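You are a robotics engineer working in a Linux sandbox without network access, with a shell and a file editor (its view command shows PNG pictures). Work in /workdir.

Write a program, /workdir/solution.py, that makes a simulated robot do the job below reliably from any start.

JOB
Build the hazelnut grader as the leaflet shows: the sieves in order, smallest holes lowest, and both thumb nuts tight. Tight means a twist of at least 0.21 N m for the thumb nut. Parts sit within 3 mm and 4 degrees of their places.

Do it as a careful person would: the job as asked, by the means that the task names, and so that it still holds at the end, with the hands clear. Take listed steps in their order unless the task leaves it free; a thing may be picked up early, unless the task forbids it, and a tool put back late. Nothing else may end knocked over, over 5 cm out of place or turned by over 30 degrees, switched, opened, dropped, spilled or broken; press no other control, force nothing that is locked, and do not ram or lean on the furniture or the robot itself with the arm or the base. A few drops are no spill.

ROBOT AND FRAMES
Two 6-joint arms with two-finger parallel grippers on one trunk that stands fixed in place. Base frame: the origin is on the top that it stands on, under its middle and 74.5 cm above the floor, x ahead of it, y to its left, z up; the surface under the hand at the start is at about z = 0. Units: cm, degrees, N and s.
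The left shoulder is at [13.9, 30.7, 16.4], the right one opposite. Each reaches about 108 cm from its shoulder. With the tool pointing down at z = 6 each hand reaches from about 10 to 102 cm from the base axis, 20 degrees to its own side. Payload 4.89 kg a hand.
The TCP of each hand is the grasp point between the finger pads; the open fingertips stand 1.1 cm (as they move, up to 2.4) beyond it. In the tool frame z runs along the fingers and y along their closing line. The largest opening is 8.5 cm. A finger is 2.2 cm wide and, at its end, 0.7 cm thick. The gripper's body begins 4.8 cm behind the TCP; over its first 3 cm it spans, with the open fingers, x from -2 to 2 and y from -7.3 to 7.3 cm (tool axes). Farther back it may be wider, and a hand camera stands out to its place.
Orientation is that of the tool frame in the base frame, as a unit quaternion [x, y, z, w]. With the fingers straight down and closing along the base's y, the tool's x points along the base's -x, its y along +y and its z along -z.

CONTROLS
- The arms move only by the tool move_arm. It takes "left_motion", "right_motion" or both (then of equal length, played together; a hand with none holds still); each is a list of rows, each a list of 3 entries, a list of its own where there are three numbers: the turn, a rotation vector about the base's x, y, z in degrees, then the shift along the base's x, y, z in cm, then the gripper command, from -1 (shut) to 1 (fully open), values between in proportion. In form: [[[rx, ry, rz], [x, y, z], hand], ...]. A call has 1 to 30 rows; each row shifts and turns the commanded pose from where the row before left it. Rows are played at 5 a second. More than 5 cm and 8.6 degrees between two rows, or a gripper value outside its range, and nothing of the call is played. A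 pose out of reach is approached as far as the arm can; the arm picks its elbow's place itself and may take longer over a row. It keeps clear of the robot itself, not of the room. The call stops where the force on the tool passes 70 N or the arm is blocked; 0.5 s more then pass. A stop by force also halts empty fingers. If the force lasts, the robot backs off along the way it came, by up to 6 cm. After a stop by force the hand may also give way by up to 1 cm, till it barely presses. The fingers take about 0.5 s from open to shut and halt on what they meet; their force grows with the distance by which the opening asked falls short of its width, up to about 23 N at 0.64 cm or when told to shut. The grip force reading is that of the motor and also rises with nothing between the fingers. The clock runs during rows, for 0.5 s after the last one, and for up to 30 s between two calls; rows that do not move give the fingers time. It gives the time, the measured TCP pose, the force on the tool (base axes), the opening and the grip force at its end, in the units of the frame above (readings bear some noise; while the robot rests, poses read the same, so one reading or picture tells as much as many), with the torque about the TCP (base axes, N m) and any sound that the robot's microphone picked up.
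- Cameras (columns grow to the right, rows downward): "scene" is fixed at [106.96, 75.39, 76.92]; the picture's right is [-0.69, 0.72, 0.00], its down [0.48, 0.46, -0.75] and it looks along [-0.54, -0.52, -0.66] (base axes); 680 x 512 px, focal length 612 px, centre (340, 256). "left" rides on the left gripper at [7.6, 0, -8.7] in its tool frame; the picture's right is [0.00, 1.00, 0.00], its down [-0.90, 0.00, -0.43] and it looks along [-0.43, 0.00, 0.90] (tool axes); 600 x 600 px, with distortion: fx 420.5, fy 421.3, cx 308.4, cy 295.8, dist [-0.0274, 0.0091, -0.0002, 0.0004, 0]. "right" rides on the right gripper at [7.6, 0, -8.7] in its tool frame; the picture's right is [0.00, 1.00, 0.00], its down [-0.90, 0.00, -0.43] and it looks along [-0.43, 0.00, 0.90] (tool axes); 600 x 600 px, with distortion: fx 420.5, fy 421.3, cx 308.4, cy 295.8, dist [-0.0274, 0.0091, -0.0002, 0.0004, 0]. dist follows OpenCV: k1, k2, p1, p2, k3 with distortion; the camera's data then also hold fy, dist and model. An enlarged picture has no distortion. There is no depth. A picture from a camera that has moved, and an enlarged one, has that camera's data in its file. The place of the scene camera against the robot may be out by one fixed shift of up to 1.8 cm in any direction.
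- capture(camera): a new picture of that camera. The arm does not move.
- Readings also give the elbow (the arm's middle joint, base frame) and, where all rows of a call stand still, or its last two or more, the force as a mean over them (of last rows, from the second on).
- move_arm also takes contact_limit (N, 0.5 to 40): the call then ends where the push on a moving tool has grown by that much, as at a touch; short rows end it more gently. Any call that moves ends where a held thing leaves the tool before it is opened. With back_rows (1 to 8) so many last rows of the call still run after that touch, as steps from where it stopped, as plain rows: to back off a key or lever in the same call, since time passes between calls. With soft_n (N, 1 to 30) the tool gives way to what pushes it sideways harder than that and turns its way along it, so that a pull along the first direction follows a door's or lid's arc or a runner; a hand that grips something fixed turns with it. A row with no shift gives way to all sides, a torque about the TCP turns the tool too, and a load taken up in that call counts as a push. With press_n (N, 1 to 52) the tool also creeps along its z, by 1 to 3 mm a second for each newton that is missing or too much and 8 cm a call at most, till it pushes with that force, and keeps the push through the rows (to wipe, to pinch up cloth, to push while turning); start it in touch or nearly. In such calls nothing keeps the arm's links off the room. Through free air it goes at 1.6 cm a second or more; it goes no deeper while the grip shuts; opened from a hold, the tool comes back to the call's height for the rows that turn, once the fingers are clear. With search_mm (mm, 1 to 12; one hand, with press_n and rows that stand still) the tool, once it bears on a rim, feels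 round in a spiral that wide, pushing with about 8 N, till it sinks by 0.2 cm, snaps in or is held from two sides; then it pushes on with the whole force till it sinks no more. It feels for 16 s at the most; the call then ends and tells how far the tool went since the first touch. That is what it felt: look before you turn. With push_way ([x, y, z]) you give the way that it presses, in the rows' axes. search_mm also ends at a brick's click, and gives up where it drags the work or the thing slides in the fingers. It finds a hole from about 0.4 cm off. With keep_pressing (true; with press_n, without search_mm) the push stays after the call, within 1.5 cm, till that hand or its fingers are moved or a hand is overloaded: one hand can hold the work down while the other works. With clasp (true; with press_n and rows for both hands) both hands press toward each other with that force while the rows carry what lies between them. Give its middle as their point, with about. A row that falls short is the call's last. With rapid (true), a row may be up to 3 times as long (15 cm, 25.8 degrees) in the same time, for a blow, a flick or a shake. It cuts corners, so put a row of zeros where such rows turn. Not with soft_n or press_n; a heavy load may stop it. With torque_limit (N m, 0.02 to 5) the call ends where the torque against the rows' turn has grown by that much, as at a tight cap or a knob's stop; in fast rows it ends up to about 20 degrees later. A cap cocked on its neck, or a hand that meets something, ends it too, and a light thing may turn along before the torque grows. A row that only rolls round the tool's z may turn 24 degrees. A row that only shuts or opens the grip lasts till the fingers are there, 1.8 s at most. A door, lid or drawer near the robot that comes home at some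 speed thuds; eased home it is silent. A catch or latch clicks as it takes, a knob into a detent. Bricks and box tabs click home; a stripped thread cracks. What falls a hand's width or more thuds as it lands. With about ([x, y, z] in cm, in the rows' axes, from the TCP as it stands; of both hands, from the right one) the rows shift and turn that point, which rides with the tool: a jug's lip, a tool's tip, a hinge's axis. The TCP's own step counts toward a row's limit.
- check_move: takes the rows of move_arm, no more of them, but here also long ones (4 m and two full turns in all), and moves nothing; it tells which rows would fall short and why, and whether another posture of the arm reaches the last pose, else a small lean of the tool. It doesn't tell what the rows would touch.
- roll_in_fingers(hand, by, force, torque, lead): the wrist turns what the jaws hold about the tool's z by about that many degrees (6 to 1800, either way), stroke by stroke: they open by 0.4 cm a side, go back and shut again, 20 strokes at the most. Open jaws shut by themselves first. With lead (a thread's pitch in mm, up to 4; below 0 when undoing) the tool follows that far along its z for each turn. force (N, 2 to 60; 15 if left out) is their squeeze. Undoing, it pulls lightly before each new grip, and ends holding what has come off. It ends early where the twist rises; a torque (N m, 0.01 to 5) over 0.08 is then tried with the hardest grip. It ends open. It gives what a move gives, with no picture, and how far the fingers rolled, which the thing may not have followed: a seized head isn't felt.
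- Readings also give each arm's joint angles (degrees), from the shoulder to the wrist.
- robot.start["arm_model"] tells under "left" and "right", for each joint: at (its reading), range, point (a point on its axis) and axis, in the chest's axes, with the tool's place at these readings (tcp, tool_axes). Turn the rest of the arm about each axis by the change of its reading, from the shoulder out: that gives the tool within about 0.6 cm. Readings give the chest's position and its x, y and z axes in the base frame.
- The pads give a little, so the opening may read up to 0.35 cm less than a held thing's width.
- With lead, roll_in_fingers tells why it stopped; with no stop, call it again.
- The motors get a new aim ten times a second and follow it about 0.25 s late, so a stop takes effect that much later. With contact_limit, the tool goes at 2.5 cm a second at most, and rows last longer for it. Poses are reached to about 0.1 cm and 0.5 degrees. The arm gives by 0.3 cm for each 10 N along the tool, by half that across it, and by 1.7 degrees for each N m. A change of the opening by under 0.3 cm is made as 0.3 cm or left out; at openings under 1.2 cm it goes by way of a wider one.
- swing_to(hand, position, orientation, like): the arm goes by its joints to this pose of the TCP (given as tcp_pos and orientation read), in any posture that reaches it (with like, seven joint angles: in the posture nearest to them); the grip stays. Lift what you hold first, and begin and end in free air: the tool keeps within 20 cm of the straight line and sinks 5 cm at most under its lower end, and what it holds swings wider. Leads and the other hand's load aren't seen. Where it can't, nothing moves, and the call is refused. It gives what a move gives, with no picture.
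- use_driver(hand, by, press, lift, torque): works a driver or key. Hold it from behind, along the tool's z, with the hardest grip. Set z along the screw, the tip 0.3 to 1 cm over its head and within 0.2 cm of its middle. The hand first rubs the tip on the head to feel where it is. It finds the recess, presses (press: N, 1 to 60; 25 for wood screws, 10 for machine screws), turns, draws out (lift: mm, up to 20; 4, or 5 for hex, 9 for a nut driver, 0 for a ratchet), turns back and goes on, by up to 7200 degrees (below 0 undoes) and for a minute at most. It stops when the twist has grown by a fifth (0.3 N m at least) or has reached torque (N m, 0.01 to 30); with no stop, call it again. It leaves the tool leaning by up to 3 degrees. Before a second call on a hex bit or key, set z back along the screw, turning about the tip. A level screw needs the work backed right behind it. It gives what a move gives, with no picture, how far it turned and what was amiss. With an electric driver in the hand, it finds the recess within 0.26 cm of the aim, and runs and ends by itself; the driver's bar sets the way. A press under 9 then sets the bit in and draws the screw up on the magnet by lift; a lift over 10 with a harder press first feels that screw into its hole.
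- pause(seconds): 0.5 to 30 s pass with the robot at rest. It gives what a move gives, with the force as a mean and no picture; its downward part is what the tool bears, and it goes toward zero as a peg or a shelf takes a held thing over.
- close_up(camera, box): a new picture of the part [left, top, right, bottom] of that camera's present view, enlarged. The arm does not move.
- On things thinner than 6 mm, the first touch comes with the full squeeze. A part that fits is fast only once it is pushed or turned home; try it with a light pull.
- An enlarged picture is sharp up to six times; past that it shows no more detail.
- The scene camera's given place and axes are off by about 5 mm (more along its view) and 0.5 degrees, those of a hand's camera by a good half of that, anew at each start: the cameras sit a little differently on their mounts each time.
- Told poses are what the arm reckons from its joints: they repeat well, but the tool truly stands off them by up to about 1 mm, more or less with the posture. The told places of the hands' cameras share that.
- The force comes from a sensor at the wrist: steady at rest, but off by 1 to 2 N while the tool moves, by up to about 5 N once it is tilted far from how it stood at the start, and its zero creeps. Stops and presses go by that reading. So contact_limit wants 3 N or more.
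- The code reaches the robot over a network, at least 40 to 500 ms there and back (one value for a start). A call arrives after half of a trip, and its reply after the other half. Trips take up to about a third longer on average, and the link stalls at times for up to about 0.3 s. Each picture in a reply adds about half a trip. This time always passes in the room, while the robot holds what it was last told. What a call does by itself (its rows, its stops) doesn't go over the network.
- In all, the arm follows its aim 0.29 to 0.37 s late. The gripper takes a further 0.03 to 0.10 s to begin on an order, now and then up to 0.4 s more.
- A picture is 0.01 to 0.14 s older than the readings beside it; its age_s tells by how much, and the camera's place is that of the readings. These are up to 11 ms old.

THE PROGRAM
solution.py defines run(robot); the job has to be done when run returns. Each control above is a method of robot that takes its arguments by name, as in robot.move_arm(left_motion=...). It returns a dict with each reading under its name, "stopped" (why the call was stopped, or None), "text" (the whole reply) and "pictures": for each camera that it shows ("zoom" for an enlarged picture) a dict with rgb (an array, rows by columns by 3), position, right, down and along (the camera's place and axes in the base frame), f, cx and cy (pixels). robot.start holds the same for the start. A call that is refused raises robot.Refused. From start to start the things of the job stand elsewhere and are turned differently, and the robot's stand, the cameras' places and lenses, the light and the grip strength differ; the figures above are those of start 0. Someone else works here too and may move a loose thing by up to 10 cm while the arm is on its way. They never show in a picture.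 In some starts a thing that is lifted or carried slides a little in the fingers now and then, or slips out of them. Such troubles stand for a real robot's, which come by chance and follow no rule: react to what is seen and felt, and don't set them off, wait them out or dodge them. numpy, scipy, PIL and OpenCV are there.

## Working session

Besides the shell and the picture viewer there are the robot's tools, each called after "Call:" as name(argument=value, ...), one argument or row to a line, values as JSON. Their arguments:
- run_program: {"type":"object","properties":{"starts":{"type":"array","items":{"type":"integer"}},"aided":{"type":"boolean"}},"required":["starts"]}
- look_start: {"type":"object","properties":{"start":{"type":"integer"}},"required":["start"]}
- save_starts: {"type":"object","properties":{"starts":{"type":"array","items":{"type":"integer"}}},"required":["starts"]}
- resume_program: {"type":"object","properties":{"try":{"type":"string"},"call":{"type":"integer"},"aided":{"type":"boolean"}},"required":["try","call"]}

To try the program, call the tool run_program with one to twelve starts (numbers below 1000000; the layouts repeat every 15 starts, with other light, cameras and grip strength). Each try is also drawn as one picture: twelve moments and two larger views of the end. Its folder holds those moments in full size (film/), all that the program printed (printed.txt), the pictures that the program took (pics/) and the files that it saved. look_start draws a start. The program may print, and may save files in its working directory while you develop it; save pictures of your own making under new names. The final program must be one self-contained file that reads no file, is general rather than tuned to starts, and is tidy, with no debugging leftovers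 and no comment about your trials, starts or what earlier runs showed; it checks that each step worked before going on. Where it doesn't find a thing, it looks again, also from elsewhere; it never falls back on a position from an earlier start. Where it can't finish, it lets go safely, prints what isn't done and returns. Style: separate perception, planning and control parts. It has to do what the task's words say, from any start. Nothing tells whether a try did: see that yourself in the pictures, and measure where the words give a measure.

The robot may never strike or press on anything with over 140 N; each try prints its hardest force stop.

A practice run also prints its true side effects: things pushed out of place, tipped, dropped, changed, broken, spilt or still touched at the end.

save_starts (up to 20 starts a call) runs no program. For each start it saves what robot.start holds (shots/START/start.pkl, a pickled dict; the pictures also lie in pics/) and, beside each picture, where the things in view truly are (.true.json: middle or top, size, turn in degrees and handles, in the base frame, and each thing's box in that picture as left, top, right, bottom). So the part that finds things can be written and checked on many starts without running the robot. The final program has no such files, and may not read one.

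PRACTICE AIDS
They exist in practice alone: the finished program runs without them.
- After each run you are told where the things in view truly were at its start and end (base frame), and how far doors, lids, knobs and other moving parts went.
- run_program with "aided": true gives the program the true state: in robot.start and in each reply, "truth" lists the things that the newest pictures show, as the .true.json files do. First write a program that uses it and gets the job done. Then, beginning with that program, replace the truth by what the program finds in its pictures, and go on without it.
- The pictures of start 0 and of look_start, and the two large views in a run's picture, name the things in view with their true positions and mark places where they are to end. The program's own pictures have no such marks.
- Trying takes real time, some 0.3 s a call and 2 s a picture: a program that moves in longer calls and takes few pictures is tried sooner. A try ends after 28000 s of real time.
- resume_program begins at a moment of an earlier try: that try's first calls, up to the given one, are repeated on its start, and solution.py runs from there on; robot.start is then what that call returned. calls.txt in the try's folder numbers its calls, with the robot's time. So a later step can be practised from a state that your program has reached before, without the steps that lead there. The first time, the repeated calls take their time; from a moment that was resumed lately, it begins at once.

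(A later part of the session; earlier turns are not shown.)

```bash
cd /workdir && cat src/b_perception.py
```

```text
# ======================================================================================
# Perception: cameras, outline fitting, finding the parts
# ======================================================================================

WELL_SEEN = 0.75  # the support that leaves no doubt about a part's posture
CLEARLY_SEEN = 0.55  # the support that proves a part where none was expected
SEEN = 0.35  # the support that confirms a part where it was expected


class Camera:
    """A hand camera at some pose, with the lens data of one of its pictures."""

    def __init__(self, picture, frame):
        self.frame = frame
        self.focal = np.array([picture["f"], picture.get("fy", picture["f"])], float)
        self.centre = np.array([picture["cx"], picture["cy"]], float) - 0.5
        self.distortion = np.array(picture.get("dist", np.zeros(5)), float)
        self.size = np.array(picture["rgb"].shape[1::-1])

    @property
    def place(self):
        return self.frame[:3, 3]

    def project(self, points):
        local = (np.asarray(points) - self.place) @ self.frame[:3, :3]
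        flat = np.clip(local[..., :2] / np.maximum(local[..., 2:], 0.1), -1.5, 1.5)
        if self.distortion.any():
            k1, k2, p1, p2, k3 = self.distortion
            u, v = flat[..., 0], flat[..., 1]
            r2 = u * u + v * v
            radial = 1 + r2 * (k1 + r2 * (k2 + r2 * k3))
            flat = np.stack([u * radial + 2 * p1 * u * v + p2 * (r2 + 2 * u * u),
                             v * radial + p1 * (r2 + 2 * v * v) + 2 * p2 * u * v], axis=-1)
        return flat * self.focal + self.centre

    def on_plane(self, pixels, height):
        """Where the rays of some pixels meet a level plane, not counting distortion."""
        flat = (np.atleast_2d(pixels) - self.centre) / self.focal
        rays = np.column_stack([flat, np.ones(len(flat))]) @ self.frame[:3, :3].T
        return self.place + rays * ((height - self.place[2]) / np.minimum(rays[:, 2], -0.2))[:, None]

    def scale(self, point):
        """Pixels per cm at a point."""
        return float(self.focal[0] / max((point - self.place) @ self.frame[:3, 2], 1.0))

    def box_around(self, points, margin):
        """A square part of the picture that holds the points, for an enlargement."""
        pixels = np.clip(self.project(points), 0, self.size)
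        low, high = pixels.min(axis=0), pixels.max(axis=0)
        half = np.max(high - low) / 2 + margin * self.scale(np.mean(points, axis=0))
        half = np.clip(half, self.size.min() / 10, self.size.min() / 2)
        middle = np.clip((low + high) / 2, half, self.size - half)
        return [int(round(value)) for value in (*(middle - half), *(middle + half))]


def told_frame(picture):
    axes = np.column_stack([picture["right"], picture["down"], picture["along"]])
    return pose(picture["position"], Rotation.from_matrix(axes).as_matrix())


def finger_solids(opening):
    """Convex pieces that cover the fingers and their links, as corner points in the tool frame."""
    tip, inner = fingertip(opening), opening / 2
    profiles = [(1.15, [(inner - 0.03, tip + 0.05), (inner + 0.8, tip + 0.05), (inner + 0.8, tip - 4), (inner - 0.03, tip - 4)]),
                (0.9, [(inner + 0.5, tip - 0.4), (inner + 1.4, tip - 0.4), (inner + 2.0, tip - 5), (inner + 0.5, tip - 5)]),
                (2.0, [(inner, tip - 4.2), (inner + 2.9, tip - 4.2), (7.3, -6.5), (0, -7.5), (0, -4.6)])]
    return [np.array([(x, side * y, z) for x in (-half, half) for y, z in corners])
            for side in (-1, 1) for half, corners in profiles]


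class View(Camera):
    """One picture from a hand camera, and which of its pixels nothing hides."""

    def __init__(self, picture, tool, mount, opening):
        super().__init__(picture, tool @ mount)
        self.tool, self.opening = tool, opening
        self.image = cv2.GaussianBlur(picture["rgb"].astype(np.float32), (0, 0), 0.8)
        self.grain = float(np.median(np.linalg.norm(self.image[2:] - self.image[:-2], axis=2)))
        self.free = np.zeros(self.image.shape[:2], np.uint8)
        self.free[3:-3, 3:-3] = 1
        for solid in finger_solids(opening):
            self.cover(transform(tool, solid))

    @property
    def faint(self):
        """The contrast under which an edge can't be told from grain."""
        return max(4.0, 2.0 * self.grain)

    def cover(self, points):
        hull = cv2.convexHull(np.round(self.project(points)).astype(np.int32))
        cv2.fillConvexPoly(self.free, hull, 0)

    def sees(self, pixels):
        return sample(self.free, pixels, cv2.INTER_NEAREST) > 0

    def plan(self, low, high, height, scale, frame=np.eye(4)):
        """The picture redrawn on a plane that is level in some frame: its colours, free pixels and their places."""
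        xs, ys = (np.arange(low[axis], high[axis], 1 / scale) for axis in (0, 1))
        places = np.stack(np.broadcast_arrays(xs[None], ys[:, None], height), axis=-1)
        pixels = self.project(transform(frame, places))
        shrink = self.scale(transform(frame, places.mean(axis=(0, 1)))) / scale
        image = cv2.GaussianBlur(self.image, (0, 0), shrink / 2.5) if shrink > 1.5 else self.image
        return sample(image, pixels), self.sees(pixels), places

    def whole_plan(self, height, scale):
        """The plan of all that is in view of the work area."""
        corners = self.on_plane(np.array([[0, 0], [1, 0], [1, 1], [0, 1]]) * self.size, height)[:, :2]
        low, high = np.clip([corners.min(axis=0), corners.max(axis=0)], *WORK_AREA)
        return self.plan(low, np.maximum(high, low + 2), height, scale)


def sample(image, pixels, how=cv2.INTER_LINEAR):
    pixels = np.asarray(pixels, np.float32)
    grid = pixels.reshape(-1, pixels.shape[-2], 2)
    return cv2.remap(image, grid, None, how).reshape(pixels.shape[:-1] + image.shape[2:])


def edge_field(image, free, faint):
    """Per pixel, the doubled angle across the edge there, as a vector that is near 1 if the edge is clear."""
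    dx, dy = (cv2.Sobel(image, cv2.CV_32F, *order, scale=0.25) for order in ((1, 0), (0, 1)))
    xx, yy, xy = ((a * b).sum(axis=2) for a, b in ((dx, dx), (dy, dy), (dx, dy)))
    power = xx + yy + 1e-6
    weight = 1 / (power + 3 * faint * np.sqrt(power) + faint ** 2)
    weight *= cv2.erode(free.astype(np.uint8), np.ones((3, 3), np.uint8))
    return np.stack([(xx - yy) * weight, 2 * xy * weight], axis=-1).astype(np.float32)


def doubled(normals):
    return np.stack([normals[..., 0] ** 2 - normals[..., 1] ** 2, 2 * normals[..., 0] * normals[..., 1]], axis=-1)


def outline_in_view(view, outline, frame):
    """An outline's points in the base frame, with their pixels and normals in the picture."""
    edges = np.concatenate(outline(transform(inverse(frame), view.place)))
    points = transform(frame, edges[:, 0])
    pixels = view.project(points)
    along = view.project(points + 0.01 * edges[:, 1] @ frame[:3, :3].T) - pixels
    along /= np.maximum(np.linalg.norm(along, axis=1, keepdims=True), 1e-9)
    return points, pixels, along[:, ::-1] * [1, -1]


def nearest_edges(view, pixels, normals, reach):
    """For each pixel, the best edge within reach along its normal: the offset, the contrast across
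    the outline and the contrast along it."""
    steps = np.arange(-np.ceil(2 * reach) - 3, np.ceil(2 * reach) + 4) / 2
    across = pixels[:, None] + steps[None, :, None] * normals[:, None]
    along = (normals[:, ::-1] * [1, -1])[:, None]
    colours = np.array([sample(view.image, across + shift * along) for shift in (-2, 0, 2)])
    contrast = np.linalg.norm((colours[:, :, 4:] - colours[:, :, :-4]).mean(axis=0), axis=2)
    lengthwise = np.linalg.norm(colours[2, :, 3:-3] - colours[0, :, 3:-3], axis=2) / 2
    before, here, after, steps = contrast[:, :-2], contrast[:, 1:-1], contrast[:, 2:], steps[3:-3]
    peak = (here >= before) & (here > after)
    merit = peak * here / (here + 3 * view.faint) * np.exp(-0.5 * (steps / (0.7 * reach)) ** 2)
    best = np.arange(len(pixels)), merit.argmax(axis=1)
    fraction = 0.25 * (after[best] - before[best]) / np.maximum(2 * here[best] - before[best] - after[best], 1e-6)
    return steps[best[1]] + np.clip(fraction, -0.5, 0.5), here[best] * peak[best], lengthwise[best]


@dataclass
class Fit:
    frame: np.ndarray
    support: float  # the share of the outline in view that lies on edges of the pictures
    in_view: float  # the share of the outline that is in view


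def displaced(frame, motion, axes):
    """A frame moved by [shift, turn], given along some axes and about its own origin."""
    return pose(frame[:3, 3] + axes @ motion[:3], turn(axes @ motion[3:]) @ frame[:3, :3])


def refine(views, outline, guess, spread, reach, axes=np.eye(3), expected=None):
    """Pulls an outline onto the edges within reach (cm) of it.

    spread tells how far the pose may be from the expected one (the guess, unless given), in
    shifts along and turns about the axes; a zero holds that motion.
    """
    frame, spread = guess, np.array(spread, float)
    expected = guess if expected is None else expected
    support = in_view = 0.0
    for share in (1.0, 0.6, 0.35, 0.2, 0.0, 0.0):
        rows, offsets, weights, aligned, tolerances, total = [], [], [], [], [], 0
        for view in views:
            points, pixels, normals = outline_in_view(view, outline, frame)
            total += len(points)
            seen = view.sees(pixels + 2 * normals) & view.sees(pixels - 2 * normals)
            if not seen.any():
                continue
            points, pixels, normals = points[seen], pixels[seen], normals[seen]
            scale = view.scale(points.mean(axis=0))
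            tolerance = max(1.0, 0.014 * scale)
            window = max(1.8 * tolerance, share * reach * scale)
            offset, contrast, lengthwise = nearest_edges(view, pixels, normals, window)
            moves = [np.tile(axis, (len(points), 1)) for axis in axes.T]
            moves += [np.radians(np.cross(axis, points - frame[:3, 3])) for axis in axes.T]
            rows.append(np.column_stack([np.sum((view.project(points + 0.01 * move) - pixels) * normals, axis=1)
                                         for move in moves]) * 100 * spread)
            offsets.append(offset)
            weights.append((contrast > view.faint) * contrast / (contrast + 3 * view.faint))
            aligned.append((contrast > view.faint) & (lengthwise < 0.35 * contrast))
            tolerances.append(np.tile([tolerance, window], (len(points), 1)))
        if not rows:
            return Fit(guess, 0.0, 0.0)
        rows, offsets, weights, aligned, tolerances = map(np.concatenate, (rows, offsets, weights, aligned, tolerances))
        so_far = np.concatenate([axes.T @ (frame[:3, 3] - expected[:3, 3]),
                                 axes.T @ turn_vector(frame[:3, :3] @ expected[:3, :3].T)])
        so_far = np.divide(so_far, spread, out=np.zeros(6), where=spread > 0)
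        step = np.zeros(6)
        for blend in (1.0, 0.5, 0.25, 0.1, 0.0, 0.0):
            width = 0.5 * np.maximum(tolerances[:, 0], blend * tolerances[:, 1])
            robust = weights / (1 + ((offsets - rows @ step) / width) ** 2) / (4 * tolerances[:, 0]) ** 2
            step = np.linalg.solve(rows.T @ (rows * robust[:, None]) + np.eye(6), rows.T @ (robust * offsets) - so_far)
        frame = displaced(frame, step * spread, axes)
        support = float(np.mean(aligned & (np.abs(offsets - rows @ step) < tolerances[:, 0])))
        in_view = len(offsets) / total
    return Fit(frame, support, in_view)


def scan(views, outline, frames, blur, count=4):
    """Those few of many poses at which an outline lies best along the pictures' edges."""
    frames, middle = np.array(frames), frames[len(frames) // 2]
    scores = np.zeros(len(frames))
    for view in views:
        edges = np.concatenate(outline(transform(inverse(middle), view.place)))
        edges = edges[::max(1, len(edges) // 120)]
        clear = cv2.GaussianBlur(edge_field(view.image, view.free, view.faint), (0, 0),
                                 max(0.7, blur * view.scale(middle[:3, 3])))
        for first in range(0, len(frames), 2000):
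            batch = frames[first:first + 2000]
            points, tangents = (edges[:, part] @ batch[:, :3, :3].transpose(0, 2, 1) for part in (0, 1))
            points += batch[:, None, :3, 3]
            pixels = view.project(points)
            along = view.project(points + 0.01 * tangents) - pixels
            along /= np.maximum(np.linalg.norm(along, axis=2, keepdims=True), 1e-9)
            scores[first:first + 2000] -= np.sum(sample(clear, pixels) * doubled(along), axis=(1, 2))
    marks = edges[::10, 0] @ frames[:, :3, :3].transpose(0, 2, 1) + frames[:, None, :3, 3]
    chosen = []
    for _ in range(count):
        best = int(scores.argmax())
        chosen.append(frames[best])
        scores[np.linalg.norm(marks - marks[best], axis=2).max(axis=1) < 4 * blur] = -np.inf
    return chosen


def pose_grid(frame, ranges, steps, axes=np.eye(3)):
    """Poses around a frame: each of the six motions runs over plus and minus its range."""
    motions = np.array(list(itertools.product(*(step * np.arange(-round(extent / step), round(extent / step) + 1)
                                                for extent, step in zip(ranges, steps)))))
    frames = np.tile(np.eye(4), (len(motions), 1, 1))
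    frames[:, :3, :3] = turn(motions[:, 3:] @ axes.T) @ frame[:3, :3]
    frames[:, :3, 3] = frame[:3, 3] + motions[:, :3] @ axes.T
    return frames


def locate(views, outline, guess, ranges, step, spread, axes=np.eye(3), lever=5.0, depth=0.0):
    """Finds an outline near a guess: a scan in steps (cm, at a lever for the turns), then fine fits.

    The scan also goes a depth (cm) each way along the line of sight.
    """
    steps = [step] * 3 + [np.degrees(step / lever)] * 3
    sight = guess[:3, 3] - np.mean([view.place for view in views], axis=0)
    distance = np.linalg.norm(sight)
    layers = int(np.ceil(depth / (step * (0.6 * distance / lever if len(views) == 1 else 2.0))))
    frames = np.concatenate([pose_grid(shifted(guess, sight * along / distance), ranges, steps, axes)
                             for along in np.linspace(-depth, depth, 2 * layers + 1)])
    fits = [refine(views, outline, start, spread, step, axes, guess)
            for start in [guess] + scan(views, outline, frames, step / 2)]
    return max(fits, key=lambda fit: fit.support * min(1.0, fit.in_view / 0.3))


def template_response(clear, free, edges, scale):
    """How well level edges, centred on each pixel of a plan, lie along the edges seen there."""
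    half = int(np.abs(edges[:, 0, :2]).max() * scale) + 3
    cells = np.round(edges[:, 0, 1::-1] * scale).astype(int) + half
    along = edges[:, 1, :2] / np.linalg.norm(edges[:, 1, :2], axis=1, keepdims=True)
    kernels = np.zeros((2 * half + 1, 2 * half + 1, 3), np.float32)
    np.add.at(kernels, tuple(cells.T), np.column_stack([-doubled(along), np.ones(len(edges))]) / len(edges))
    layers = (clear[..., 0], clear[..., 1], free.astype(np.float32))
    first, second, in_view = (cv2.filter2D(layer, -1, kernels[..., index], borderType=cv2.BORDER_CONSTANT)
                              for index, layer in enumerate(layers))
    return (first + second) / np.maximum(in_view, 0.8)


def peaks(response, apart, least, count):
    """The (row, column) of a response's highest peaks, some pixels apart."""
    response, found = response.copy(), []
    while len(found) < count and response.max() > least:
        found.append(np.unravel_index(response.argmax(), response.shape))
        cv2.circle(response, (int(found[-1][1]), int(found[-1][0])), int(apart), -1.0, -1)
    return found


def spot(view, kind, count, ledge=None):
    """Upright poses at which the level edges of a kind of part show, as it is laid out or on some ledge."""
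    edges = np.concatenate(kind.outline(1000 * Z))
    level = edges[0, 0, 2]
    edges = edges[(np.abs(edges[:, 0, 2] - level) < 0.1) & (edges[:, 1, 2] == 0)]
    height = (ledge or kind.rest) + kind.height + level
    scale, yaws = (18.0, [0.0]) if kind.small else (5.0, np.arange(0, kind.period + 0.1, 2.0))
    image, free, places = view.whole_plan(height, scale)
    clear = cv2.GaussianBlur(edge_field(image, free, view.faint), (0, 0), 0.7)
    responses = np.array([template_response(clear, free, edges @ turn(yaw * Z).T, scale) for yaw in yaws])
    return [upright(places[cell] - level * Z, yaws[responses[:, cell[0], cell[1]].argmax()])
            for cell in peaks(responses.max(axis=0), kind.radius * scale, 0.08, count)]


def patches(view, ledge, count=6):
    """The places of black or brassy patches, as big as a small part, on a lighter ground."""
    scale = 8.0
    image, free, places = view.whole_plan(ledge + 0.8, scale)
    blue = image[..., 2] * free
    ground = cv2.morphologyEx(blue, cv2.MORPH_CLOSE, cv2.getStructuringElement(cv2.MORPH_ELLIPSE, (33, 33)))
    share = cv2.GaussianBlur((free & (blue < 0.42 * ground - 5)).astype(np.float32), (0, 0), 0.5 * scale)
    return [places[cell] for cell in peaks(share, 2.2 * scale, 0.55, count)]


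def fit_level(views, kind, guess, reach, depth=0.0, turns=4.0):
    """Fits a part that is not tilted against a guess, within a reach to the sides and a depth along
    the line of sight (cm) and some turns (degrees) of it."""
    step = max(0.05 if kind.small else 0.02 * kind.radius, reach / 14)
    turns *= bool(kind.period) and not kind.small
    spread = (1, 1, max(depth, 0.05), 0, 0, 2 * turns)
    fit = locate(views, kind.outline, guess, (reach, reach, 0, 0, 0, turns), step, spread, lever=kind.radius, depth=depth)
    return fit_flutes(views, fit.frame, spread) if kind is NUT else fit


def fit_flutes(views, guess, spread):
    """Turns a nut's pose about its own axis till the flutes match."""
    fits = [refine(views, NUT.outline, guess @ upright(np.zeros(3), yaw), (*spread[:5], 10), 0.12, guess[:3, :3])
            for yaw in np.linspace(-NUT.period / 2, NUT.period / 2, 9)]
    return max(fits, key=lambda fit: fit.support)


def fit_askew(views, kind, guess):
    """Fits a part that lies near a guess and may be tilted against it."""
    turns = 3.0 * (kind is BAR)
    step, spread = (0.07 if kind.small else 0.16), (1, 1, 1, 10 * (kind is not BAR), 10, turns)
    lean = 0.0 if kind.small else 7.0
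    fit = locate(views, kind.outline, guess, (0.5, 0.5, 0, lean * (kind is not BAR), lean, 0), step, spread,
                 guess[:3, :3], kind.radius, 0.8)
    fit = locate(views, kind.outline, fit.frame, (0.15, 0.15, 0, lean / 4, lean / 4, 0), step / 2, spread,
                 guess[:3, :3], kind.radius, 0.2)
    return fit_flutes(views, fit.frame, spread) if kind is NUT else fit


def fit_in_place(views, kind, seat, entry):
    """Fits a part that is in its seat, or caught up to some height (entry) above it."""
    return max((fit_askew(views, kind, shifted(seat, rise * Z)) for rise in np.arange(0, entry, 1.0)),
               key=lambda fit: fit.support)


def fit_loose(views, kind, guess, reach, depth):
    """Fits a part that stands near a guess; a large one may have come to lean on something."""
    fit = fit_level(views, kind, guess, reach, depth)
    if kind.small or fit.support > WELL_SEEN:
        return fit
    if kind is BAR:
        ranges, spread = (1.2, 0.8, 0, 0, 20, 5), (2, 2, 2, 0, 20, 10)
    else:
        ranges, spread = (1.6, 1.6, 0, 28, 28, 0), (2, 2, 2, 20, 20, 0)
    rough = locate(views, kind.outline, guess, ranges, 0.4, spread, guess[:3, :3], kind.radius, 2 * depth)
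    leaning = fit_askew(views, kind, rough.frame)
    return leaning if leaning.support > fit.support + 0.08 else fit


def fit_on_side(view, kind, middle):
    """Fits a buffer or a nut that lies on its side near a point."""
    fits = []
    for yaw in range(0, 360 if kind is NUT else 180, 15):
        axes = turn(yaw * Z) @ turn(90 * Y)
        frames = pose_grid(pose(middle + 0.5 * axes[:, 2], axes), (0.9, 0.9, 0, 0, 0, 0), [0.15] * 6)
        fits.append(refine([view], kind.outline, scan([view], kind.outline, frames, 0.1, 1)[0], (1, 1, 1, 3, 3, 15), 0.25))
    fits = sorted(fits, key=lambda fit: -fit.support)[:2]
    if kind is NUT:
        fits = [fit_flutes([view], fit.frame, (1, 1, 1, 3, 3)) for fit in fits]
    return max(fits, key=lambda fit: fit.support)


def postures(view, kind, guess, ledge):
    """Fits of a part near a guess, one for each way that it may have come to lie."""
    fits = [fit_loose([view], kind, guess, 0.5 if kind.small or kind.period else 2.6, 1.5)]
    if kind is NUT:
        fits.append(fit_level([view], kind, guess @ pose(-kind.height * Z, DOWN), 0.6, 1.5))
    if kind.rolls:
        middles = [place for place in patches(view, ledge) if plan_distance(upright(place), guess) < 1.5]
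        fits.append(fit_on_side(view, kind, (middles + [transform(guess, -0.5 * Z)])[0]))
    return fits


def likely_parts(view, kind, ledge=None):
    """Rough fits of the things in a wide view that may be parts of a kind."""
    reach = 0.4 if kind.small or kind.period else 2.6
    fits = [fit_level([view], kind, guess, reach, 1.0) for guess in spot(view, kind, 10 if reach > 1 else 4, ledge)]
    return [fit for fit in fits if fit.support > SEEN and fit.in_view > 0.6]


def hole_pattern(view, frame):
    """The diameter of the holes in a sieve's floor, and its frame turned to their rows; None for a plain floor."""
    scale = 40.0
    image, free, places = view.plan((-4.4, -4.4), (4.4, 4.4), -SIEVE_FLOOR, scale, frame)
    free &= np.linalg.norm(places[..., :2], axis=2) < 4.2
    clear = cv2.GaussianBlur(edge_field(image, free, view.faint), (0, 0), 0.7)
    radii, merits, layouts = np.arange(0.35, 0.9, 0.0125), [], []
    for radius in radii:
        response = template_response(clear, free, circle(radius, 0, 90), scale)
        cells = peaks(response, 1.8 * radius * scale, -1.0, 7)
        merits.append(np.mean([response[cell] for cell in cells]))
        layouts.append(np.array([places[cell][:2] @ [1, 1j] for cell in cells]))
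    best = int(np.argmax(merits))
    if merits[best] < 0.3:
        return None
    near = slice(max(0, best - 2), best + 3)
    links = (layouts[best][:, None] - layouts[best][None]).ravel()
    links = links[np.abs(links) > 0]
    links = links[np.abs(links) < 1.2 * np.abs(links).min()]
    return (float(2 * np.average(radii[near], weights=np.power(merits[near], 4))),
            frame @ upright(np.zeros(3), np.degrees(np.angle(np.sum(links ** 6))) / 6))


def identify(view, kinds, guess, ledge=MAT):
    """The part, of one of some kinds, that a close view shows near a guess; None if there is none."""
    parts = [Part(kind, fit.frame, fit.support) for kind in kinds for fit in postures(view, kind, guess, ledge)
             if fit.support > CLEARLY_SEEN and fit.in_view > 0.6]
    for part in sorted(parts, key=lambda part: (-part.kind.radius, -part.support)):  # a nut's hub looks like a washer
        if not -1.6 < part.foot - ledge < (2.0 if part.kind.small else 3.6):
            continue
        pattern = part.kind in (PAN, SIEVE) and hole_pattern(view, part.frame)
        if part.kind is SIEVE and pattern:
            return replace(part, holes=pattern[0], frame=pattern[1])
        if part.kind is not SIEVE and not pattern:
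            return part
    return None


def rest_direction(views, washer):
    """A washer's pose with its x axis along the block that it lies on."""
    return locate(views, REST.outline, washer, (0, 0, 0, 0, 0, 90), 0.06, (0, 0, 0, 0, 0, 90), lever=1.8).frame


def fit_held(view, kind, held):
    """Where a part is in the fingers, given where it was (both in the tool frame).

    Between the pads it can only slide along them, pivot about the closing line and roll about its own axis.
    """
    was, axes = view.tool @ held, view.tool[:3, :3]
    step = 0.05 if kind.small else 0.1
    outline = narrowed(kind.outline, held[1, :3], view.opening / kind.grip_width) if kind.grip_to else kind.outline
    still = refine([view], outline, was, (0.1, 0.1, 0.1 * (not kind.small), 0, 0, 0), step, axes)
    moved = locate([view], outline, was, (0.7, 0, 0.8, 0, 14, 0), step, (0.5, 0.1, 0.5, 2, 10, 0.5), axes,
                   lever=kind.radius)
    if kind is NUT:
        still = fit_flutes([view], was, (0.1, 0.1, 0, 0, 0))
        moved = fit_flutes([view], moved.frame, (0.3, 0.1, 0.3, 2, 5))
    fit = moved if moved.support > still.support + 0.08 else still
    pattern = kind is SIEVE and hole_pattern(view, fit.frame)
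    return replace(fit, frame=inverse(view.tool) @ (pattern[1] if pattern else fit.frame))


def camera_correction(sightings, height):
    """How a camera truly sits against its told place, and the worst miss that this leaves, in spreads.

    Each sighting holds the told pose of the camera and, in its frame, one fixed point at a known height.
    """
    def misses(values):
        correction = pose(values[:3], turn(values[3:6]))
        out = []
        for camera, seen in sightings:
            miss = transform(inverse(camera @ correction), values[6:]) - seen
            distance = np.linalg.norm(seen)
            along = miss @ seen / distance
            out += [*((miss - along * seen / distance) / (0.01 + 0.0007 * distance)), along / (0.004 * distance)]
        return np.array([*out, *(values[:6] / 0.4), (values[8] - height) / 0.03])

    solved = least_squares(misses, [0, 0, 0, 0, 0, 0, *transform(*sightings[0])])
    return pose(solved.x[:3], turn(solved.x[3:6])), float(np.abs(solved.fun[:4 * len(sightings)]).max())
```

```bash
cd /workdir && cat src/c_planning.py
```

```text
# ======================================================================================
# Planning: the order of the build, grips, viewpoints and paths
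# ======================================================================================

SHOULDERS = {"left": np.array([6.0, 42.0]), "right": np.array([6.0, -42.0])}  # the arms' first axes
TRANSIT_HEIGHT = 33.0  # at this height of the TCP every load clears the posts
SURVEY_HEIGHT = 38.0
WELL_INSIDE = 50.0  # an x that is far from the bench's front edge
PARKING = {"left": (42.0, 56.0, SURVEY_HEIGHT), "right": (42.0, -30.0, SURVEY_HEIGHT)}
STATIONS = [(44, 46), (44, -16), (44, 15), (50, 66), (50, -38), (54, 30), (54, 0), (37, 32), (37, -2)]
YAW_LIMIT = 100.0
LEAN_ONTO_CAMERA, LEAN_OFF_CAMERA = -35.0, 50.0  # how far the hand can lean with its fingertips on the bench
PERCH = 0.57  # how far inside a mat's corner a washer lies safely with both its sides free
DRAG_LAG = 0.08  # how far a dragged washer stays behind the hand's aim
STEREO_STEP = 4.5  # how far the hand steps to either side for two views of a small thing


@dataclass(frozen=True)
class Step:
    """One part of the leaflet, with the height of its top once it is in place."""
    kind: Kind
    top: float
    post: int = 0  # the end of the stand's x axis that it goes on; 0 for the middle

    @property
    def entry(self):
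        """How far above its place the part first meets what takes it."""
        return self.kind.spigot or POST_TIP - self.top + self.kind.height

    def seat(self, stand):
        return upright(transform(stand, (self.post * POST_OFFSET, 0, self.top)), yaw_of(stand))

    def span(self, stand):
        """Points that span the part on its way from the entry to its place."""
        return np.vstack([transform(shifted(self.seat(stand), rise * Z), self.kind.hull()) for rise in (0, self.entry)])

    def aims(self, seat):
        """Where to try a part's way in. The play on a post is as small as the arm's error, so it may take several."""
        ring = [0.07 * heading(bearing) for bearing in (0, 180, 60, 240, 120, 300)]
        return [shifted(seat, shift) for shift in [np.zeros(3)] * 2 + ring] if self.post else [seat]

    def has_entered(self, frame):
        """Whether a part is far enough in to be let go; what is on a post can only slide down it."""
        if self.post:
            return frame[2, 3] - self.top < self.entry - 0.55 and tilt_of(frame) < 10.0
        return frame[2, 3] - self.top < 0.3 and tilt_of(frame) < 3.5

    def is_seated(self, frame, stand):
        return (plan_distance(frame, self.seat(stand)) < 0.45 and abs(frame[2, 3] - self.top) < 0.35
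                and tilt_of(frame) < (8.0 if self.kind.small else 2.5))

    def is_placed(self, frame, stand):
        """Whether a part that was let go is where it should be; a nut waits at the start of its thread."""
        if self.kind is NUT:
            return self.has_entered(frame) and plan_distance(frame, self.seat(stand)) < 0.45
        return self.is_seated(frame, stand)


def leaflet_steps():
    steps, top = [], RING_TOP
    for kind in [PAN] + [SIEVE] * SIEVE_COUNT + [LID]:
        top += kind.height - kind.spigot
        steps.append(Step(kind, top))
    top = POST_SHOULDER + BAR.height
    steps.append(Step(BAR, top))
    for kind in (BUFFER, WASHER, NUT):
        top += kind.height
        steps += [Step(kind, top, -1), Step(kind, top, 1)]
    return steps


def tool_yaw(tool):
    return yaw_of(tool @ pose(np.zeros(3), DOWN))


def open_width(kind):
    """The opening with which the fingers come down around a part."""
    return kind.grip_width + 1.8


def standoff(kind):
    """How far above its grip the hand looks at a part."""
    return 5.0 if kind.small else 9.0


def columns(stand, parts):
    """The posts and some parts, as upright cylinders: rows of x, y, radius and top."""
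    rows = [(*transform(stand, offset * X)[:2], POST_RADIUS, POST_TIP) for offset in (-POST_OFFSET, POST_OFFSET)]
    for part in parts:
        length, radius = {BAR: (8.1, 1.4), REST: (1.4, 0.5)}.get(part.kind, (0.0, part.kind.radius))
        top = part.span[:, 2].max()
        if part.kind is LID:
            rows.append((*part.frame[:2, 3], KNOB_RADIUS, top))
            top -= KNOB_HEIGHT
        rows += [(*transform(part.frame, (offset, 0, -0.5))[:2], radius, top)
                 for offset in np.linspace(-length, length, 10 if length else 1)]
    return np.array(rows)


def hand_spheres(side, tool, opening):
    """Spheres that cover the fingers, the hand, its camera and the wrist: rows of x, y, z and radius."""
    tip, inner = fingertip(opening), opening / 2
    finger = [(0.6, inner + 0.45, tip - 0.5, 0.55), (-0.6, inner + 0.45, tip - 0.5, 0.55),
              (0, inner + 0.6, tip - 1.6, 1.2), (0, inner + 1.0, tip - 4.0, 1.8), (0, 3.2 + inner / 2, -5.5, 2.6)]
    spheres = np.array([(x, sign * y, z, radius) for x, y, z, radius in finger for sign in (-1, 1)]
                       + [(0, 0, -9, 4.8), (0, 0, -14, 4.8), (0, 0, -19, 4.8), (8.3, 0, -10.3, 3.4), (-4, 0, -9, 3.6)])
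    spheres[:, :3] = transform(tool, spheres[:, :3])
    wrist = transform(tool, -24.2 * Z)
    reach = wrist[:2] - SHOULDERS[side]
    outward = np.sign(SHOULDERS[side][1])
    bearing = np.degrees(np.arctan2(reach[1], reach[0]) + outward * np.arcsin(min(1.0, 13.3 / np.linalg.norm(reach))))
    links = [(*(wrist - back * heading(bearing) + aside * heading(bearing + 90 * outward)), 5.5)
             for back, aside in ((0, 0), (5, 0), (10, 0), (10, 6), (10, 12.7))]
    return np.vstack([spheres, links])


def clearance(side, tool, opening, obstacles):
    """How far the hand stays from the obstacles and from the leaflet, which leans back behind the work."""
    spheres = hand_spheres(side, tool, opening)
    beside = np.linalg.norm(spheres[:, None, :2] - obstacles[:, :2], axis=2) - obstacles[:, 2]
    above = spheres[:, None, 2] - obstacles[:, 3]
    gaps = np.hypot(np.maximum(beside, 0), np.maximum(above, 0)).min(axis=1)
    before_leaflet = np.maximum(0.94 * (spheres[:, 0] - 29.0) + 0.35 * spheres[:, 2], spheres[:, 1] - 10.0)
    return float(np.min(np.minimum(gaps, before_leaflet) - spheres[:, 3]))


def grip_choices(part):
    """Tool poses, in a part's frame, that hold it: pan and sieves by the wall, the others by the middle."""
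    kind = part.kind
    lift = (fingertip(kind.grip_width) - kind.grip_depth) * Z
    if kind in (PAN, SIEVE):
        return [tool_down(4.8 * heading(bearing) + lift, bearing + quarter)
                for bearing in range(0, 360, 10) for quarter in (-90, 90)]
    if part.lies_flat:  # on a corner, which the pads must stay outside of
        return [tool_down(lift + 0.93 * X, yaw) for yaw in (0, 180)]
    return [tool_down(lift, yaw) for yaw in range(0, 360, 180 if kind is BAR or part.on_rest else 15)]


def seat_yaws(part, seat):
    """The yaws that a part may have in its place; sieves keep their labels in one line."""
    if part.kind is SIEVE:
        return [yaw_of(part.frame) + wrapped(yaw_of(seat) - yaw_of(part.frame), 60.0)]
    return yaw_of(seat) + np.arange(0, 360, 180 if part.kind is BAR else 15)


def merit(side, tool, kind, obstacles):
    """Room around the hand counts first, a straight wrist second."""
    yaw = abs(tool_yaw(tool))
    if yaw > YAW_LIMIT:
        return -np.inf
    return min(clearance(side, tool, open_width(kind), obstacles), 1.5) - 0.002 * yaw


def plan_grip(side, part, seat, obstacles):
    """The grip on a part and its yaw in its place that leave most room at both ends; None without room."""
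    options = []
    for grip in grip_choices(part):
        taking = merit(side, part.frame @ grip, part.kind, obstacles)
        if taking > -0.3:
            placing, yaw = max((merit(side, upright(seat[:3, 3], yaw) @ grip, part.kind, obstacles[:2]), yaw)
                               for yaw in seat_yaws(part, seat))
            height = (part.frame @ grip)[2, 3]  # a part that leans is best taken by its high side
            options.append((min(taking, placing) + 0.3 * max(taking, placing) + 0.3 * height, placing, yaw, grip))
    _, placing, yaw, grip = max(options, key=lambda option: option[0], default=(0, -np.inf, 0, None))
    return (grip, yaw) if placing > -0.3 else None


def leaning(part, point, yaw, lean):
    """The tool pose whose pads hold a point, with the hand leaning about the closing line."""
    axes = turn(yaw * Z) @ turn(lean * Y) @ DOWN
    return pose(point - axes @ [-0.5 * np.sign(lean), 0, fingertip(part.kind.grip_width) - 0.5], axes)


def tipping_choices(part):
    """Ways to grip a buffer or nut, and how the hand leans when it lets go: first those that turn the part
    a quarter nearer to upright, then those that only bring it out into the open."""
    axis, yaws, turning = part.frame[:3, 2], range(-90, 91, 15), []
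    if axis[2] < -0.7:
        turning = [(leaning(part, part.middle + 0.4 * Z, yaw, LEAN_ONTO_CAMERA), LEAN_OFF_CAMERA) for yaw in yaws]
    elif part.fallen:
        yaws = np.degrees(np.arctan2(axis[1], axis[0])) + np.array([180, 0])
        leans = LEAN_OFF_CAMERA, LEAN_ONTO_CAMERA if part.kind is NUT else LEAN_OFF_CAMERA
        turning = [(leaning(part, part.middle, yaw, 0.0), lean) for yaw, lean in zip(yaws, leans)]
    return turning, [(leaning(part, part.middle + 0.3 * Z, yaw, lean), lean)
                     for yaw in yaws for lean in (LEAN_ONTO_CAMERA, LEAN_OFF_CAMERA)]


def plan_tipping(side, part, spots, obstacles):
    """Where to grip a part that has fallen over or is hard to get at, and where to let it go; None without room."""
    def room(tool):
        return merit(side, tool, part.kind, obstacles)

    for options in filter(None, tipping_choices(part)):
        taking, lean = max(options, key=lambda option: room(option[0]))
        places = [leaning(part, spot + 0.6 * Z, yaw, lean) for spot in spots for yaw in (-90, 0, 90)]
        placing = max(places, key=lambda tool: room(tool) - 0.02 * plan_distance(tool, taking), default=None)
        if places and min(room(taking), room(placing)) > -0.3:
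            return taking, placing
    return None


def plan_corner(side, mat, obstacles):
    """That front corner of a mat which has most room around it."""
    corners = [mat @ upright(MAT_SIDE / np.sqrt(2) * heading(bearing), bearing) for bearing in range(45, 360, 90)]
    return max((corner for corner in corners if corner[0, 0] > 0),
               key=lambda corner: clearance(side, corner @ tool_down(2.0 * Z - 2.0 * X), 0.0, obstacles))


def plan_stroke(side, washer, corner, obstacles):
    """The tool poses between which to drag a washer nearer to its perch on a corner; None without room."""
    start = washer.frame[:3, 3] + fingertip(0.0) * Z
    way = (transform(corner, -PERCH * X) - start)[:2]
    length = np.linalg.norm(way) if np.linalg.norm(way) < 2.2 else min(np.linalg.norm(way) - 1.2, 5.0)
    yaw = max((0, -45, 45, -90, 90), key=lambda each: min(clearance(side, tool_down(start, each), 0.0, obstacles), 0.3))
    for aside in sorted(range(-160, 181, 20), key=abs):
        direction = heading(np.degrees(np.arctan2(way[1], way[0])) + aside)
        outward, across, _ = transform(inverse(corner), start + length * direction)
        rooms = [clearance(side, tool_down(start + along * direction, yaw), 0.0, obstacles) for along in np.linspace(0, length, 9)]
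        if outward + abs(across) < 0.05 - PERCH and min(rooms) >= max(min(rooms[0] - 0.05, 0.3), -0.4):
            return tool_down(start, yaw), tool_down(start + (length + DRAG_LAG) * direction, yaw)
    return None


def raised_clear(side, tools, opening, obstacles):
    """Some tool poses, raised together until the hand has room at each."""
    while min(clearance(side, tool, opening, obstacles) for tool in tools) < 1.0 and tools[0][2, 3] < TRANSIT_HEIGHT:
        tools = [shifted(tool, Z) for tool in tools]
    return tools


def stereo_poses(tool):
    return [shifted(tool, aside * tool[:3, 1]) for aside in (-STEREO_STEP, STEREO_STEP)]


def calibration_poses(place):
    """Views of one thing from two heights and with the hand rolled both ways."""
    return [tool_down((place[0] + ahead, place[1], height), yaw) for ahead, height, yaw in
            ((8, TRANSIT_HEIGHT, 90), (0, 12, 90), (0, 12, 0), (0, 12, -90), (8, TRANSIT_HEIGHT, -90))]


def route(start, end, height=TRANSIT_HEIGHT):
    """Waypoints that go straight up, across above the posts and straight down."""
    if plan_distance(start, end) < 1.0 and abs(tool_yaw(start) - tool_yaw(end)) < 5:
        return [end]
    return [at_height(start, max(height, start[2, 3])), at_height(end, max(height, end[2, 3])), end]


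def climb(side, tool, opening, obstacles):
    """The end of the way up to the transit height; if there is room, it leads away from the bench's front edge."""
    top = at_height(tool, max(TRANSIT_HEIGHT, tool[2, 3]))
    inward = shifted(top, min(0.0, WELL_INSIDE - tool[0, 3]) * X)
    room = min(clearance(side, pose(place, tool[:3, :3]), opening, obstacles)
               for place in np.linspace(tool[:3, 3], inward[:3, 3], 15))
    return inward if room > 1.0 else top


def motion_rows(start, end, pace):
    """Turns and shifts of equal size between two poses. The yaw never goes round by the back."""
    yaws = tool_yaw(start), tool_yaw(end)
    leans = [turn(-yaw * Z) @ frame[:3, :3] for yaw, frame in zip(yaws, (start, end))]
    spin, lean, shift = yaws[1] - yaws[0], turn_vector(leans[1] @ leans[0].T), end[:3, 3] - start[:3, 3]
    if np.hypot(spin, np.linalg.norm(lean)) < 0.4:  # finer than the arm follows
        spin, lean = 0.0, np.zeros(3)
    count = int(np.ceil(max(np.linalg.norm(shift) / pace, (abs(spin) + np.linalg.norm(lean)) / 8.0)))
    axes = [turn((yaws[0] + share * spin) * Z) @ turn(share * lean) @ leans[0] for share in np.linspace(0, 1, count + 1)]
    return [(turn_vector(after @ before.T), shift / count) for before, after in zip(axes, axes[1:])]
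```

```bash
cd /workdir && sed -n 1,330p src/d_control.py
```

```text
# ======================================================================================
# Control: the arms, and the build with its checks
# ======================================================================================

STILL = (np.zeros(3), np.zeros(3))
TOUCH = 4.0  # the force that ends a careful move
DRAG_PRESS = 8.0
TIGHT = 0.27  # the twist (N m) that a nut has to bear, with a margin over the 0.21 that it needs
FIRM = 0.35  # the twist at which the pads begin to slip on a nut
ATTEMPTS = 8


class Setback(Exception):
    """A step went wrong in a way that another attempt may mend."""


class Arm:
    """One arm with its gripper and its camera."""

    def __init__(self, robot, side):
        self.robot, self.side = robot, side
        self.offset = np.zeros(3)  # from the TCP's reading to where the camera's told place puts it
        self.note(robot.start)
        self.lens = robot.start["pictures"][side]
        self.told_mount = self.mount = inverse(self.tool) @ told_frame(self.lens)
        self.asked_opening = FULL_OPENING
        self.load = None  # the part that is held, with its frame in the tool's
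        self.taken_at = None  # the tool's pose when it gripped the load

    def note(self, reply):
        self.reading = pose(reply[f"{self.side}_tcp_pos"], Rotation.from_quat(reply[f"{self.side}_orientation"]).as_matrix())
        self.tool = shifted(self.reading, self.offset)
        self.opening = reply[f"{self.side}_grip_width"]
        self.wrist = reply[f"{self.side}_joint angles"][-1]
        return reply

    def call(self, control, **arguments):
        try:
            return getattr(self.robot, control)(**arguments)
        except self.robot.Refused as refusal:
            raise Setback(f"{control} was refused: {refusal}") from refusal

    def play(self, rows, **options):
        """Plays rows of turn and shift; tells why the arm did not get to their end, if it did not."""
        hand = float(np.clip(2 * self.asked_opening / FULL_OPENING - 1, -1, 1))
        for first in range(0, len(rows), 30):
            batch = rows[first:first + 30]
            goal = self.tool[:3, 3] + np.sum([shift for _, shift in batch], axis=0)
            motion = [[spin.tolist(), shift.tolist(), hand] for spin, shift in batch]
            reply = self.note(self.call("move_arm", **{f"{self.side}_motion": motion}, **options))
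            self.check_load()
            if reply["stopped"] or np.linalg.norm(self.tool[:3, 3] - goal) > 2.0:
                return reply["stopped"] or "out of reach"
        return None

    def check_load(self):
        if self.load and not self.load.kind.is_held(self.opening):
            name, self.load = self.load.kind.name, None
            raise Setback(f"the {name} slipped out of the fingers")

    def move(self, *waypoints, pace=4.0):
        """Goes through some poses in free air and comes to rest at the last."""
        rows = []
        for start, end in zip((self.tool, *waypoints), waypoints):
            leg = motion_rows(start, end, pace)
            rows += leg + [STILL] * bool(leg)
        stopped = self.play(rows + [STILL] * 2)
        if stopped or np.linalg.norm(self.tool[:3, 3] - waypoints[-1][:3, 3]) > 0.6:
            raise Setback(f"the {self.side} arm fell short: {stopped or 'out of reach'}")

    def travel(self, target):
        self.move(*route(self.tool, target), pace=3.0 if self.load else 4.5)

    def feel(self, target, pace=0.15, limit=TOUCH):
        """Goes slowly toward a pose; tells whether a touch ended the move."""
        return bool(self.play(motion_rows(self.tool, target, pace) + [STILL], contact_limit=limit))

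    def rise(self, height=TRANSIT_HEIGHT):
        if self.tool[2, 3] < height - 0.5:
            self.move(at_height(self.tool, height), pace=3.0)

    def grip(self, opening):
        if opening != self.asked_opening:
            self.asked_opening = opening
            self.play([STILL] * 3)

    def release(self):
        kind, self.load = self.load.kind, None
        self.grip(open_width(kind))

    def put_down(self, tool):
        """Lowers the load till it touches, at a tool pose or a little above it, and lets go."""
        self.travel(shifted(tool, 3.0 * Z))
        self.feel(shifted(tool, -0.3 * Z), 0.3)
        self.release()

    def drag(self, start, end):
        """Draws what lies under the shut fingertips along, from one tool pose to another."""
        self.move(shifted(start, 0.4 * Z), pace=0.6)
        self.play([STILL] * 8, press_n=DRAG_PRESS)
        if self.tool[2, 3] - start[2, 3] > 0.4:
            raise Setback("the fingertips met something")
        self.play(motion_rows(start, end, 0.3) + [STILL] * 3, press_n=DRAG_PRESS)
        self.play([(np.zeros(3), 0.3 * Z)] * 4)
        self.move(shifted(self.tool, 3.0 * Z))

    def screw(self, angle, twist):
        """Rolls a nut down its thread and turns the open hand back; tells whether the twist was reached."""
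        start, wrist = self.tool, self.wrist
        reply = self.note(self.call("roll_in_fingers", hand=self.side, by=angle, torque=twist, lead=10 * THREAD_PITCH))
        self.asked_opening = self.opening
        print("   screw", reply["fingers rolled"], reply["stopped"], np.round(self.tool[:3, 3], 2))
        count = int(abs(wrist - self.wrist) / 8.0) + 1
        self.play([((wrist - self.wrist) / count * Z, np.zeros(3))] * count)
        self.move(at_height(start, self.tool[2, 3]))
        return "rose to the torque" in (reply["stopped"] or "")

    def holding_at(self, frame):
        """The tool pose that brings the load to a pose."""
        return frame @ inverse(self.load.frame)

    def look(self, points=None, margin=0.0):
        """A picture of the whole view, or an enlarged one of some points and a margin (cm) around them."""
        if points is None:
            return self.view(self.call("capture", camera=self.side)["pictures"][self.side])
        return self.look_into(Camera(self.lens, self.tool @ self.mount).box_around(np.atleast_2d(points), margin))

    def look_into(self, box):
        return self.view(self.call("close_up", camera=self.side, box=box)["pictures"]["zoom"])

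    def look_at(self, kind, frame, margin):
        return self.look(transform(frame, kind.hull()), margin)

    def look_past_load(self, points=None, margin=0.0):
        view = self.look(points, margin)
        if self.load:
            view.cover(transform(view.tool @ self.load.frame, 1.03 * self.load.kind.hull()))
        return view

    def view(self, picture):
        self.tool = told_frame(picture) @ inverse(self.told_mount)
        self.offset = self.tool[:3, 3] - self.reading[:3, 3]
        return View(picture, self.tool, self.mount, self.opening)


class Builder:
    """Keeps track of the kit and takes it through the leaflet's steps."""

    def __init__(self, robot):
        self.arms = {side: Arm(robot, side) for side in SHOULDERS}
        self.stand = None
        self.loose = []
        self.rests = []  # the blocks that washers were taken from
        self.hole_sizes = []  # of all the sieves, once they have been seen together
        self.vacant = []  # places on the mats that sieves were taken from
        self.done, self.to_do = [], leaflet_steps()

    # ---------------------------------------------------------------- the state of the build

    @property
    def stack_top(self):
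        return max((step.top for step in self.done if step.kind.spigot), default=0.0)

    @property
    def stand_kind(self):
        """The stand with the stack that hides some of it."""
        return replace(STAND, outline=lambda eye: stand_outline(eye, self.stack_top))

    @property
    def seated(self):
        return [Part(step.kind, step.seat(self.stand)) for step in self.done]

    def obstacles(self, but=None):
        others = [part for part in self.loose if part is not but]
        rests = [rest for rest in self.rests if not (but and but.on_rest and plan_distance(rest.frame, but.frame) < 1.5)]
        return columns(self.stand, self.seated + others + rests)

    def missing(self, kind):
        return sum(step.kind is kind for step in self.to_do) - sum(part.kind is kind for part in self.loose)

    def candidates(self, kind):
        """The loose parts that may go in next; of the sieves that is the one with the smallest holes."""
        parts = [part for part in self.loose if part.kind is kind]
        if kind is not SIEVE:
            return parts
        sizes = np.sort([part.holes for part in parts])
        if len(sizes) == SIEVE_COUNT and np.diff(sizes).min() > 0.04:
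            self.hole_sizes = sizes
        rank = sum(step.kind is SIEVE for step in self.done)
        return [part for part in parts if len(self.hole_sizes) and np.abs(self.hole_sizes - part.holes).argmin() == rank]

    def arm_for(self, place):
        """The arm on a place's side of the stand; the other one makes way."""
        border = 0.0 if self.stand is None else self.stand[1, 3] - 4.0
        arm = self.arms["left" if place[1] > border else "right"]
        self.park_other(arm)
        return arm

    def park_other(self, arm):
        other = self.arms["right" if arm.side == "left" else "left"]
        parking = tool_down(PARKING[other.side])
        if plan_distance(other.tool, parking) > 16.0:
            other.travel(parking)

    # ---------------------------------------------------------------- looking

    def stations(self, near=None):
        """Takes a camera to one place above the bench after another, from the one nearest to a y."""
        for place in STATIONS if near is None else sorted(STATIONS[:3], key=lambda at: abs(at[1] - near)) + STATIONS[3:]:
            arm = self.arm_for(place)
            arm.rise()
            arm.grip(FULL_OPENING)
            arm.travel(tool_down((*place, SURVEY_HEIGHT)))
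            yield arm

    def find_stand(self):
        for arm in self.stations(near=np.mean(STATIONS, axis=0)[1]):
            view = arm.look()
            for guess in ([] if self.stand is None else [self.stand]) + spot(view, self.stand_kind, 3):
                fit = fit_level([view], self.stand_kind, guess, 0.8, 0.8)
                if fit.support > CLEARLY_SEEN and fit.in_view > 0.6:
                    was = yaw_of(fit.frame if self.stand is None else self.stand)
                    self.stand = upright(fit.frame[:3, 3] * [1, 1, 0], was + wrapped(yaw_of(fit.frame) - was, 180.0))
                    return
        raise Setback("the stand is nowhere to be seen")

    def survey(self, kind):
        """Finds anew the loose parts of a kind, and those that are looked for along with them."""
        kinds = next(group for group in GROUPS if kind in group)
        self.loose = [part for part in self.loose if part.kind not in kinds]
        boxes = ([[left, top, left + 240, top + 240] for top in (170, 0) for left in (0, 180, 360)]
                 if kind.small else [[0, 0, 600, 600]])
        for arm in self.stations():
            for box in boxes:
                view = arm.look_into(box)
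                for x, y, radius, top in columns(self.stand, [part for part in self.seated if part.kind.spigot]):
                    view.cover(np.concatenate([circle(radius, height, 16) for height in (STAND_PLATE, top)])[:, 0] + [x, y, 0])
                if self.examine(arm, view, kinds):
                    break
            if self.candidates(kind):
                return
        if kind.rolls:
            self.survey_stack_top(kind)
        if not self.candidates(kind):
            raise Setback(f"a {kind.name} is nowhere to be seen")

    def survey_stack_top(self, kind):
        """Looks for a small part that has fallen onto the lid or the bar."""
        arm = next(self.stations(near=self.stand[1, 3]))
        lid, bar = (next(part for part in self.seated if part.kind is each) for each in (LID, BAR))
        arm.travel(tool_down(at_height(self.stand, TRANSIT_HEIGHT + 2)[:3, 3] + 3 * X))
        view = arm.look(bar.span, 1.0)
        for ledge in (lid.frame[2, 3] - KNOB_HEIGHT, bar.frame[2, 3]):
            self.examine(arm, view, [kind], ledge)

    def examine(self, arm, view, kinds, ledge=None):
        """Takes a close look at each thing in a view that may be a part not yet known; tells whether all are known."""
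        guesses = [(fit.support, kind, fit.frame) for kind in kinds if self.missing(kind) > 0
                   for fit in likely_parts(view, kind, ledge)]
        if kinds[-1].rolls:
            guesses += [(0.0, NUT, upright(place + 0.5 * Z)) for place in patches(view, ledge or MAT)]
        fixed = [(self.stand @ pose(post * POST_OFFSET * X), 1.0) for post in (-1, 1)] + [(self.stand, 0.0 if ledge else 4.0)]
        for _, kind, guess in sorted(guesses, key=lambda entry: -entry[0]):
            known = fixed + [(part.frame, min(part.kind.radius, kind.radius)) for part in self.loose]
            if all(self.missing(each) <= 0 for each in kinds):
                break
            if abs(guess[1, 3] - arm.tool[1, 3]) < 20 and all(plan_distance(guess, frame) > apart for frame, apart in known):
                part = identify(arm.look_at(kind, guess, 1.0 if kind.small else 2.0), kinds, guess, ledge or MAT)
                if part:
                    self.loose.append(part)
        return all(self.missing(each) <= 0 for each in kinds)

    def calibration_sieve(self, arm):
        """The pose of a sieve over which an arm has room to roll its hand."""
        for looker in self.stations(near=SHOULDERS[arm.side][1]):
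            roomy = [fit for fit in likely_parts(looker.look(), SIEVE) if fit.support > CLEARLY_SEEN
                     and min(clearance(arm.side, tool, FULL_OPENING, self.obstacles())
                             for tool in calibration_poses(fit.frame[:3, 3])) > 3.0]
            if roomy:
                return max(roomy, key=lambda fit: fit.support).frame
        raise Setback("no sieve lies free")

    def calibrate(self, arm):
        """Finds how a camera sits on its hand, from several views of one sieve."""
        arm.mount, sightings, told_places = arm.told_mount, [], []
        sieve = self.calibration_sieve(arm)
        self.park_other(arm)
        for tool in calibration_poses(sieve[:3, 3]):
            if max(tool[2, 3], arm.tool[2, 3]) > TRANSIT_HEIGHT - 1:
                arm.travel(tool)
            else:
                arm.move(tool)
            view = arm.look_at(SIEVE, sieve, 1.3)
            fit = fit_level([view], SIEVE, sieve, 1.3, 1.0)
            if fit.support < CLEARLY_SEEN:
                raise Setback("a sieve is no longer where it was")
            sightings.append((view.frame, transform(inverse(view.frame), fit.frame[:3, 3])))
            told_places.append(transform(inverse(arm.reading), view.place))
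        correction, worst = camera_correction(sightings, MAT + SIEVE.height)
        if worst > 4.0:
            raise Setback("the views of a sieve disagree")
        arm.told_mount = pose(np.mean(told_places, axis=0), arm.told_mount[:3, :3])
        arm.mount = arm.told_mount @ correction

    def stereo(self, arm, tool, point, margin):
        """Two enlarged views of a point, from either side of a tool pose."""
        views = []
        for each in raised_clear(arm.side, stereo_poses(tool), arm.opening, self.obstacles()):
            if views:
                arm.move(each)
            else:
                arm.travel(each)
            views.append(arm.look_past_load(point, margin))
        return views

    def find_post(self, arm, post, yaw):
        """The middle of a post's tip."""
        covered_to = max([POST_SHOULDER] + [step.top for step in self.done if step.kind is BAR or step.post == post])
        guess = upright(transform(self.stand, (post * POST_OFFSET, 0, POST_TIP)))
        views = self.stereo(arm, tool_down(guess[:3, 3] + 6.5 * Z, yaw), guess[:3, 3] - 0.8 * Z, 2.0)
        fit = locate(views, lambda eye: post_outline(eye, covered_to), guess, (0.6, 0.6, 0.2, 0, 0, 0), 0.05,
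                     (1, 1, 0.3, 0, 0, 0))
        if fit.support < SEEN:
            raise Setback("a post can't be made out")
        return fit.frame[:3, 3]

    def find_corner(self, washer):
        """An arm, and the pose of a free corner of the mat that a washer lies on."""
```

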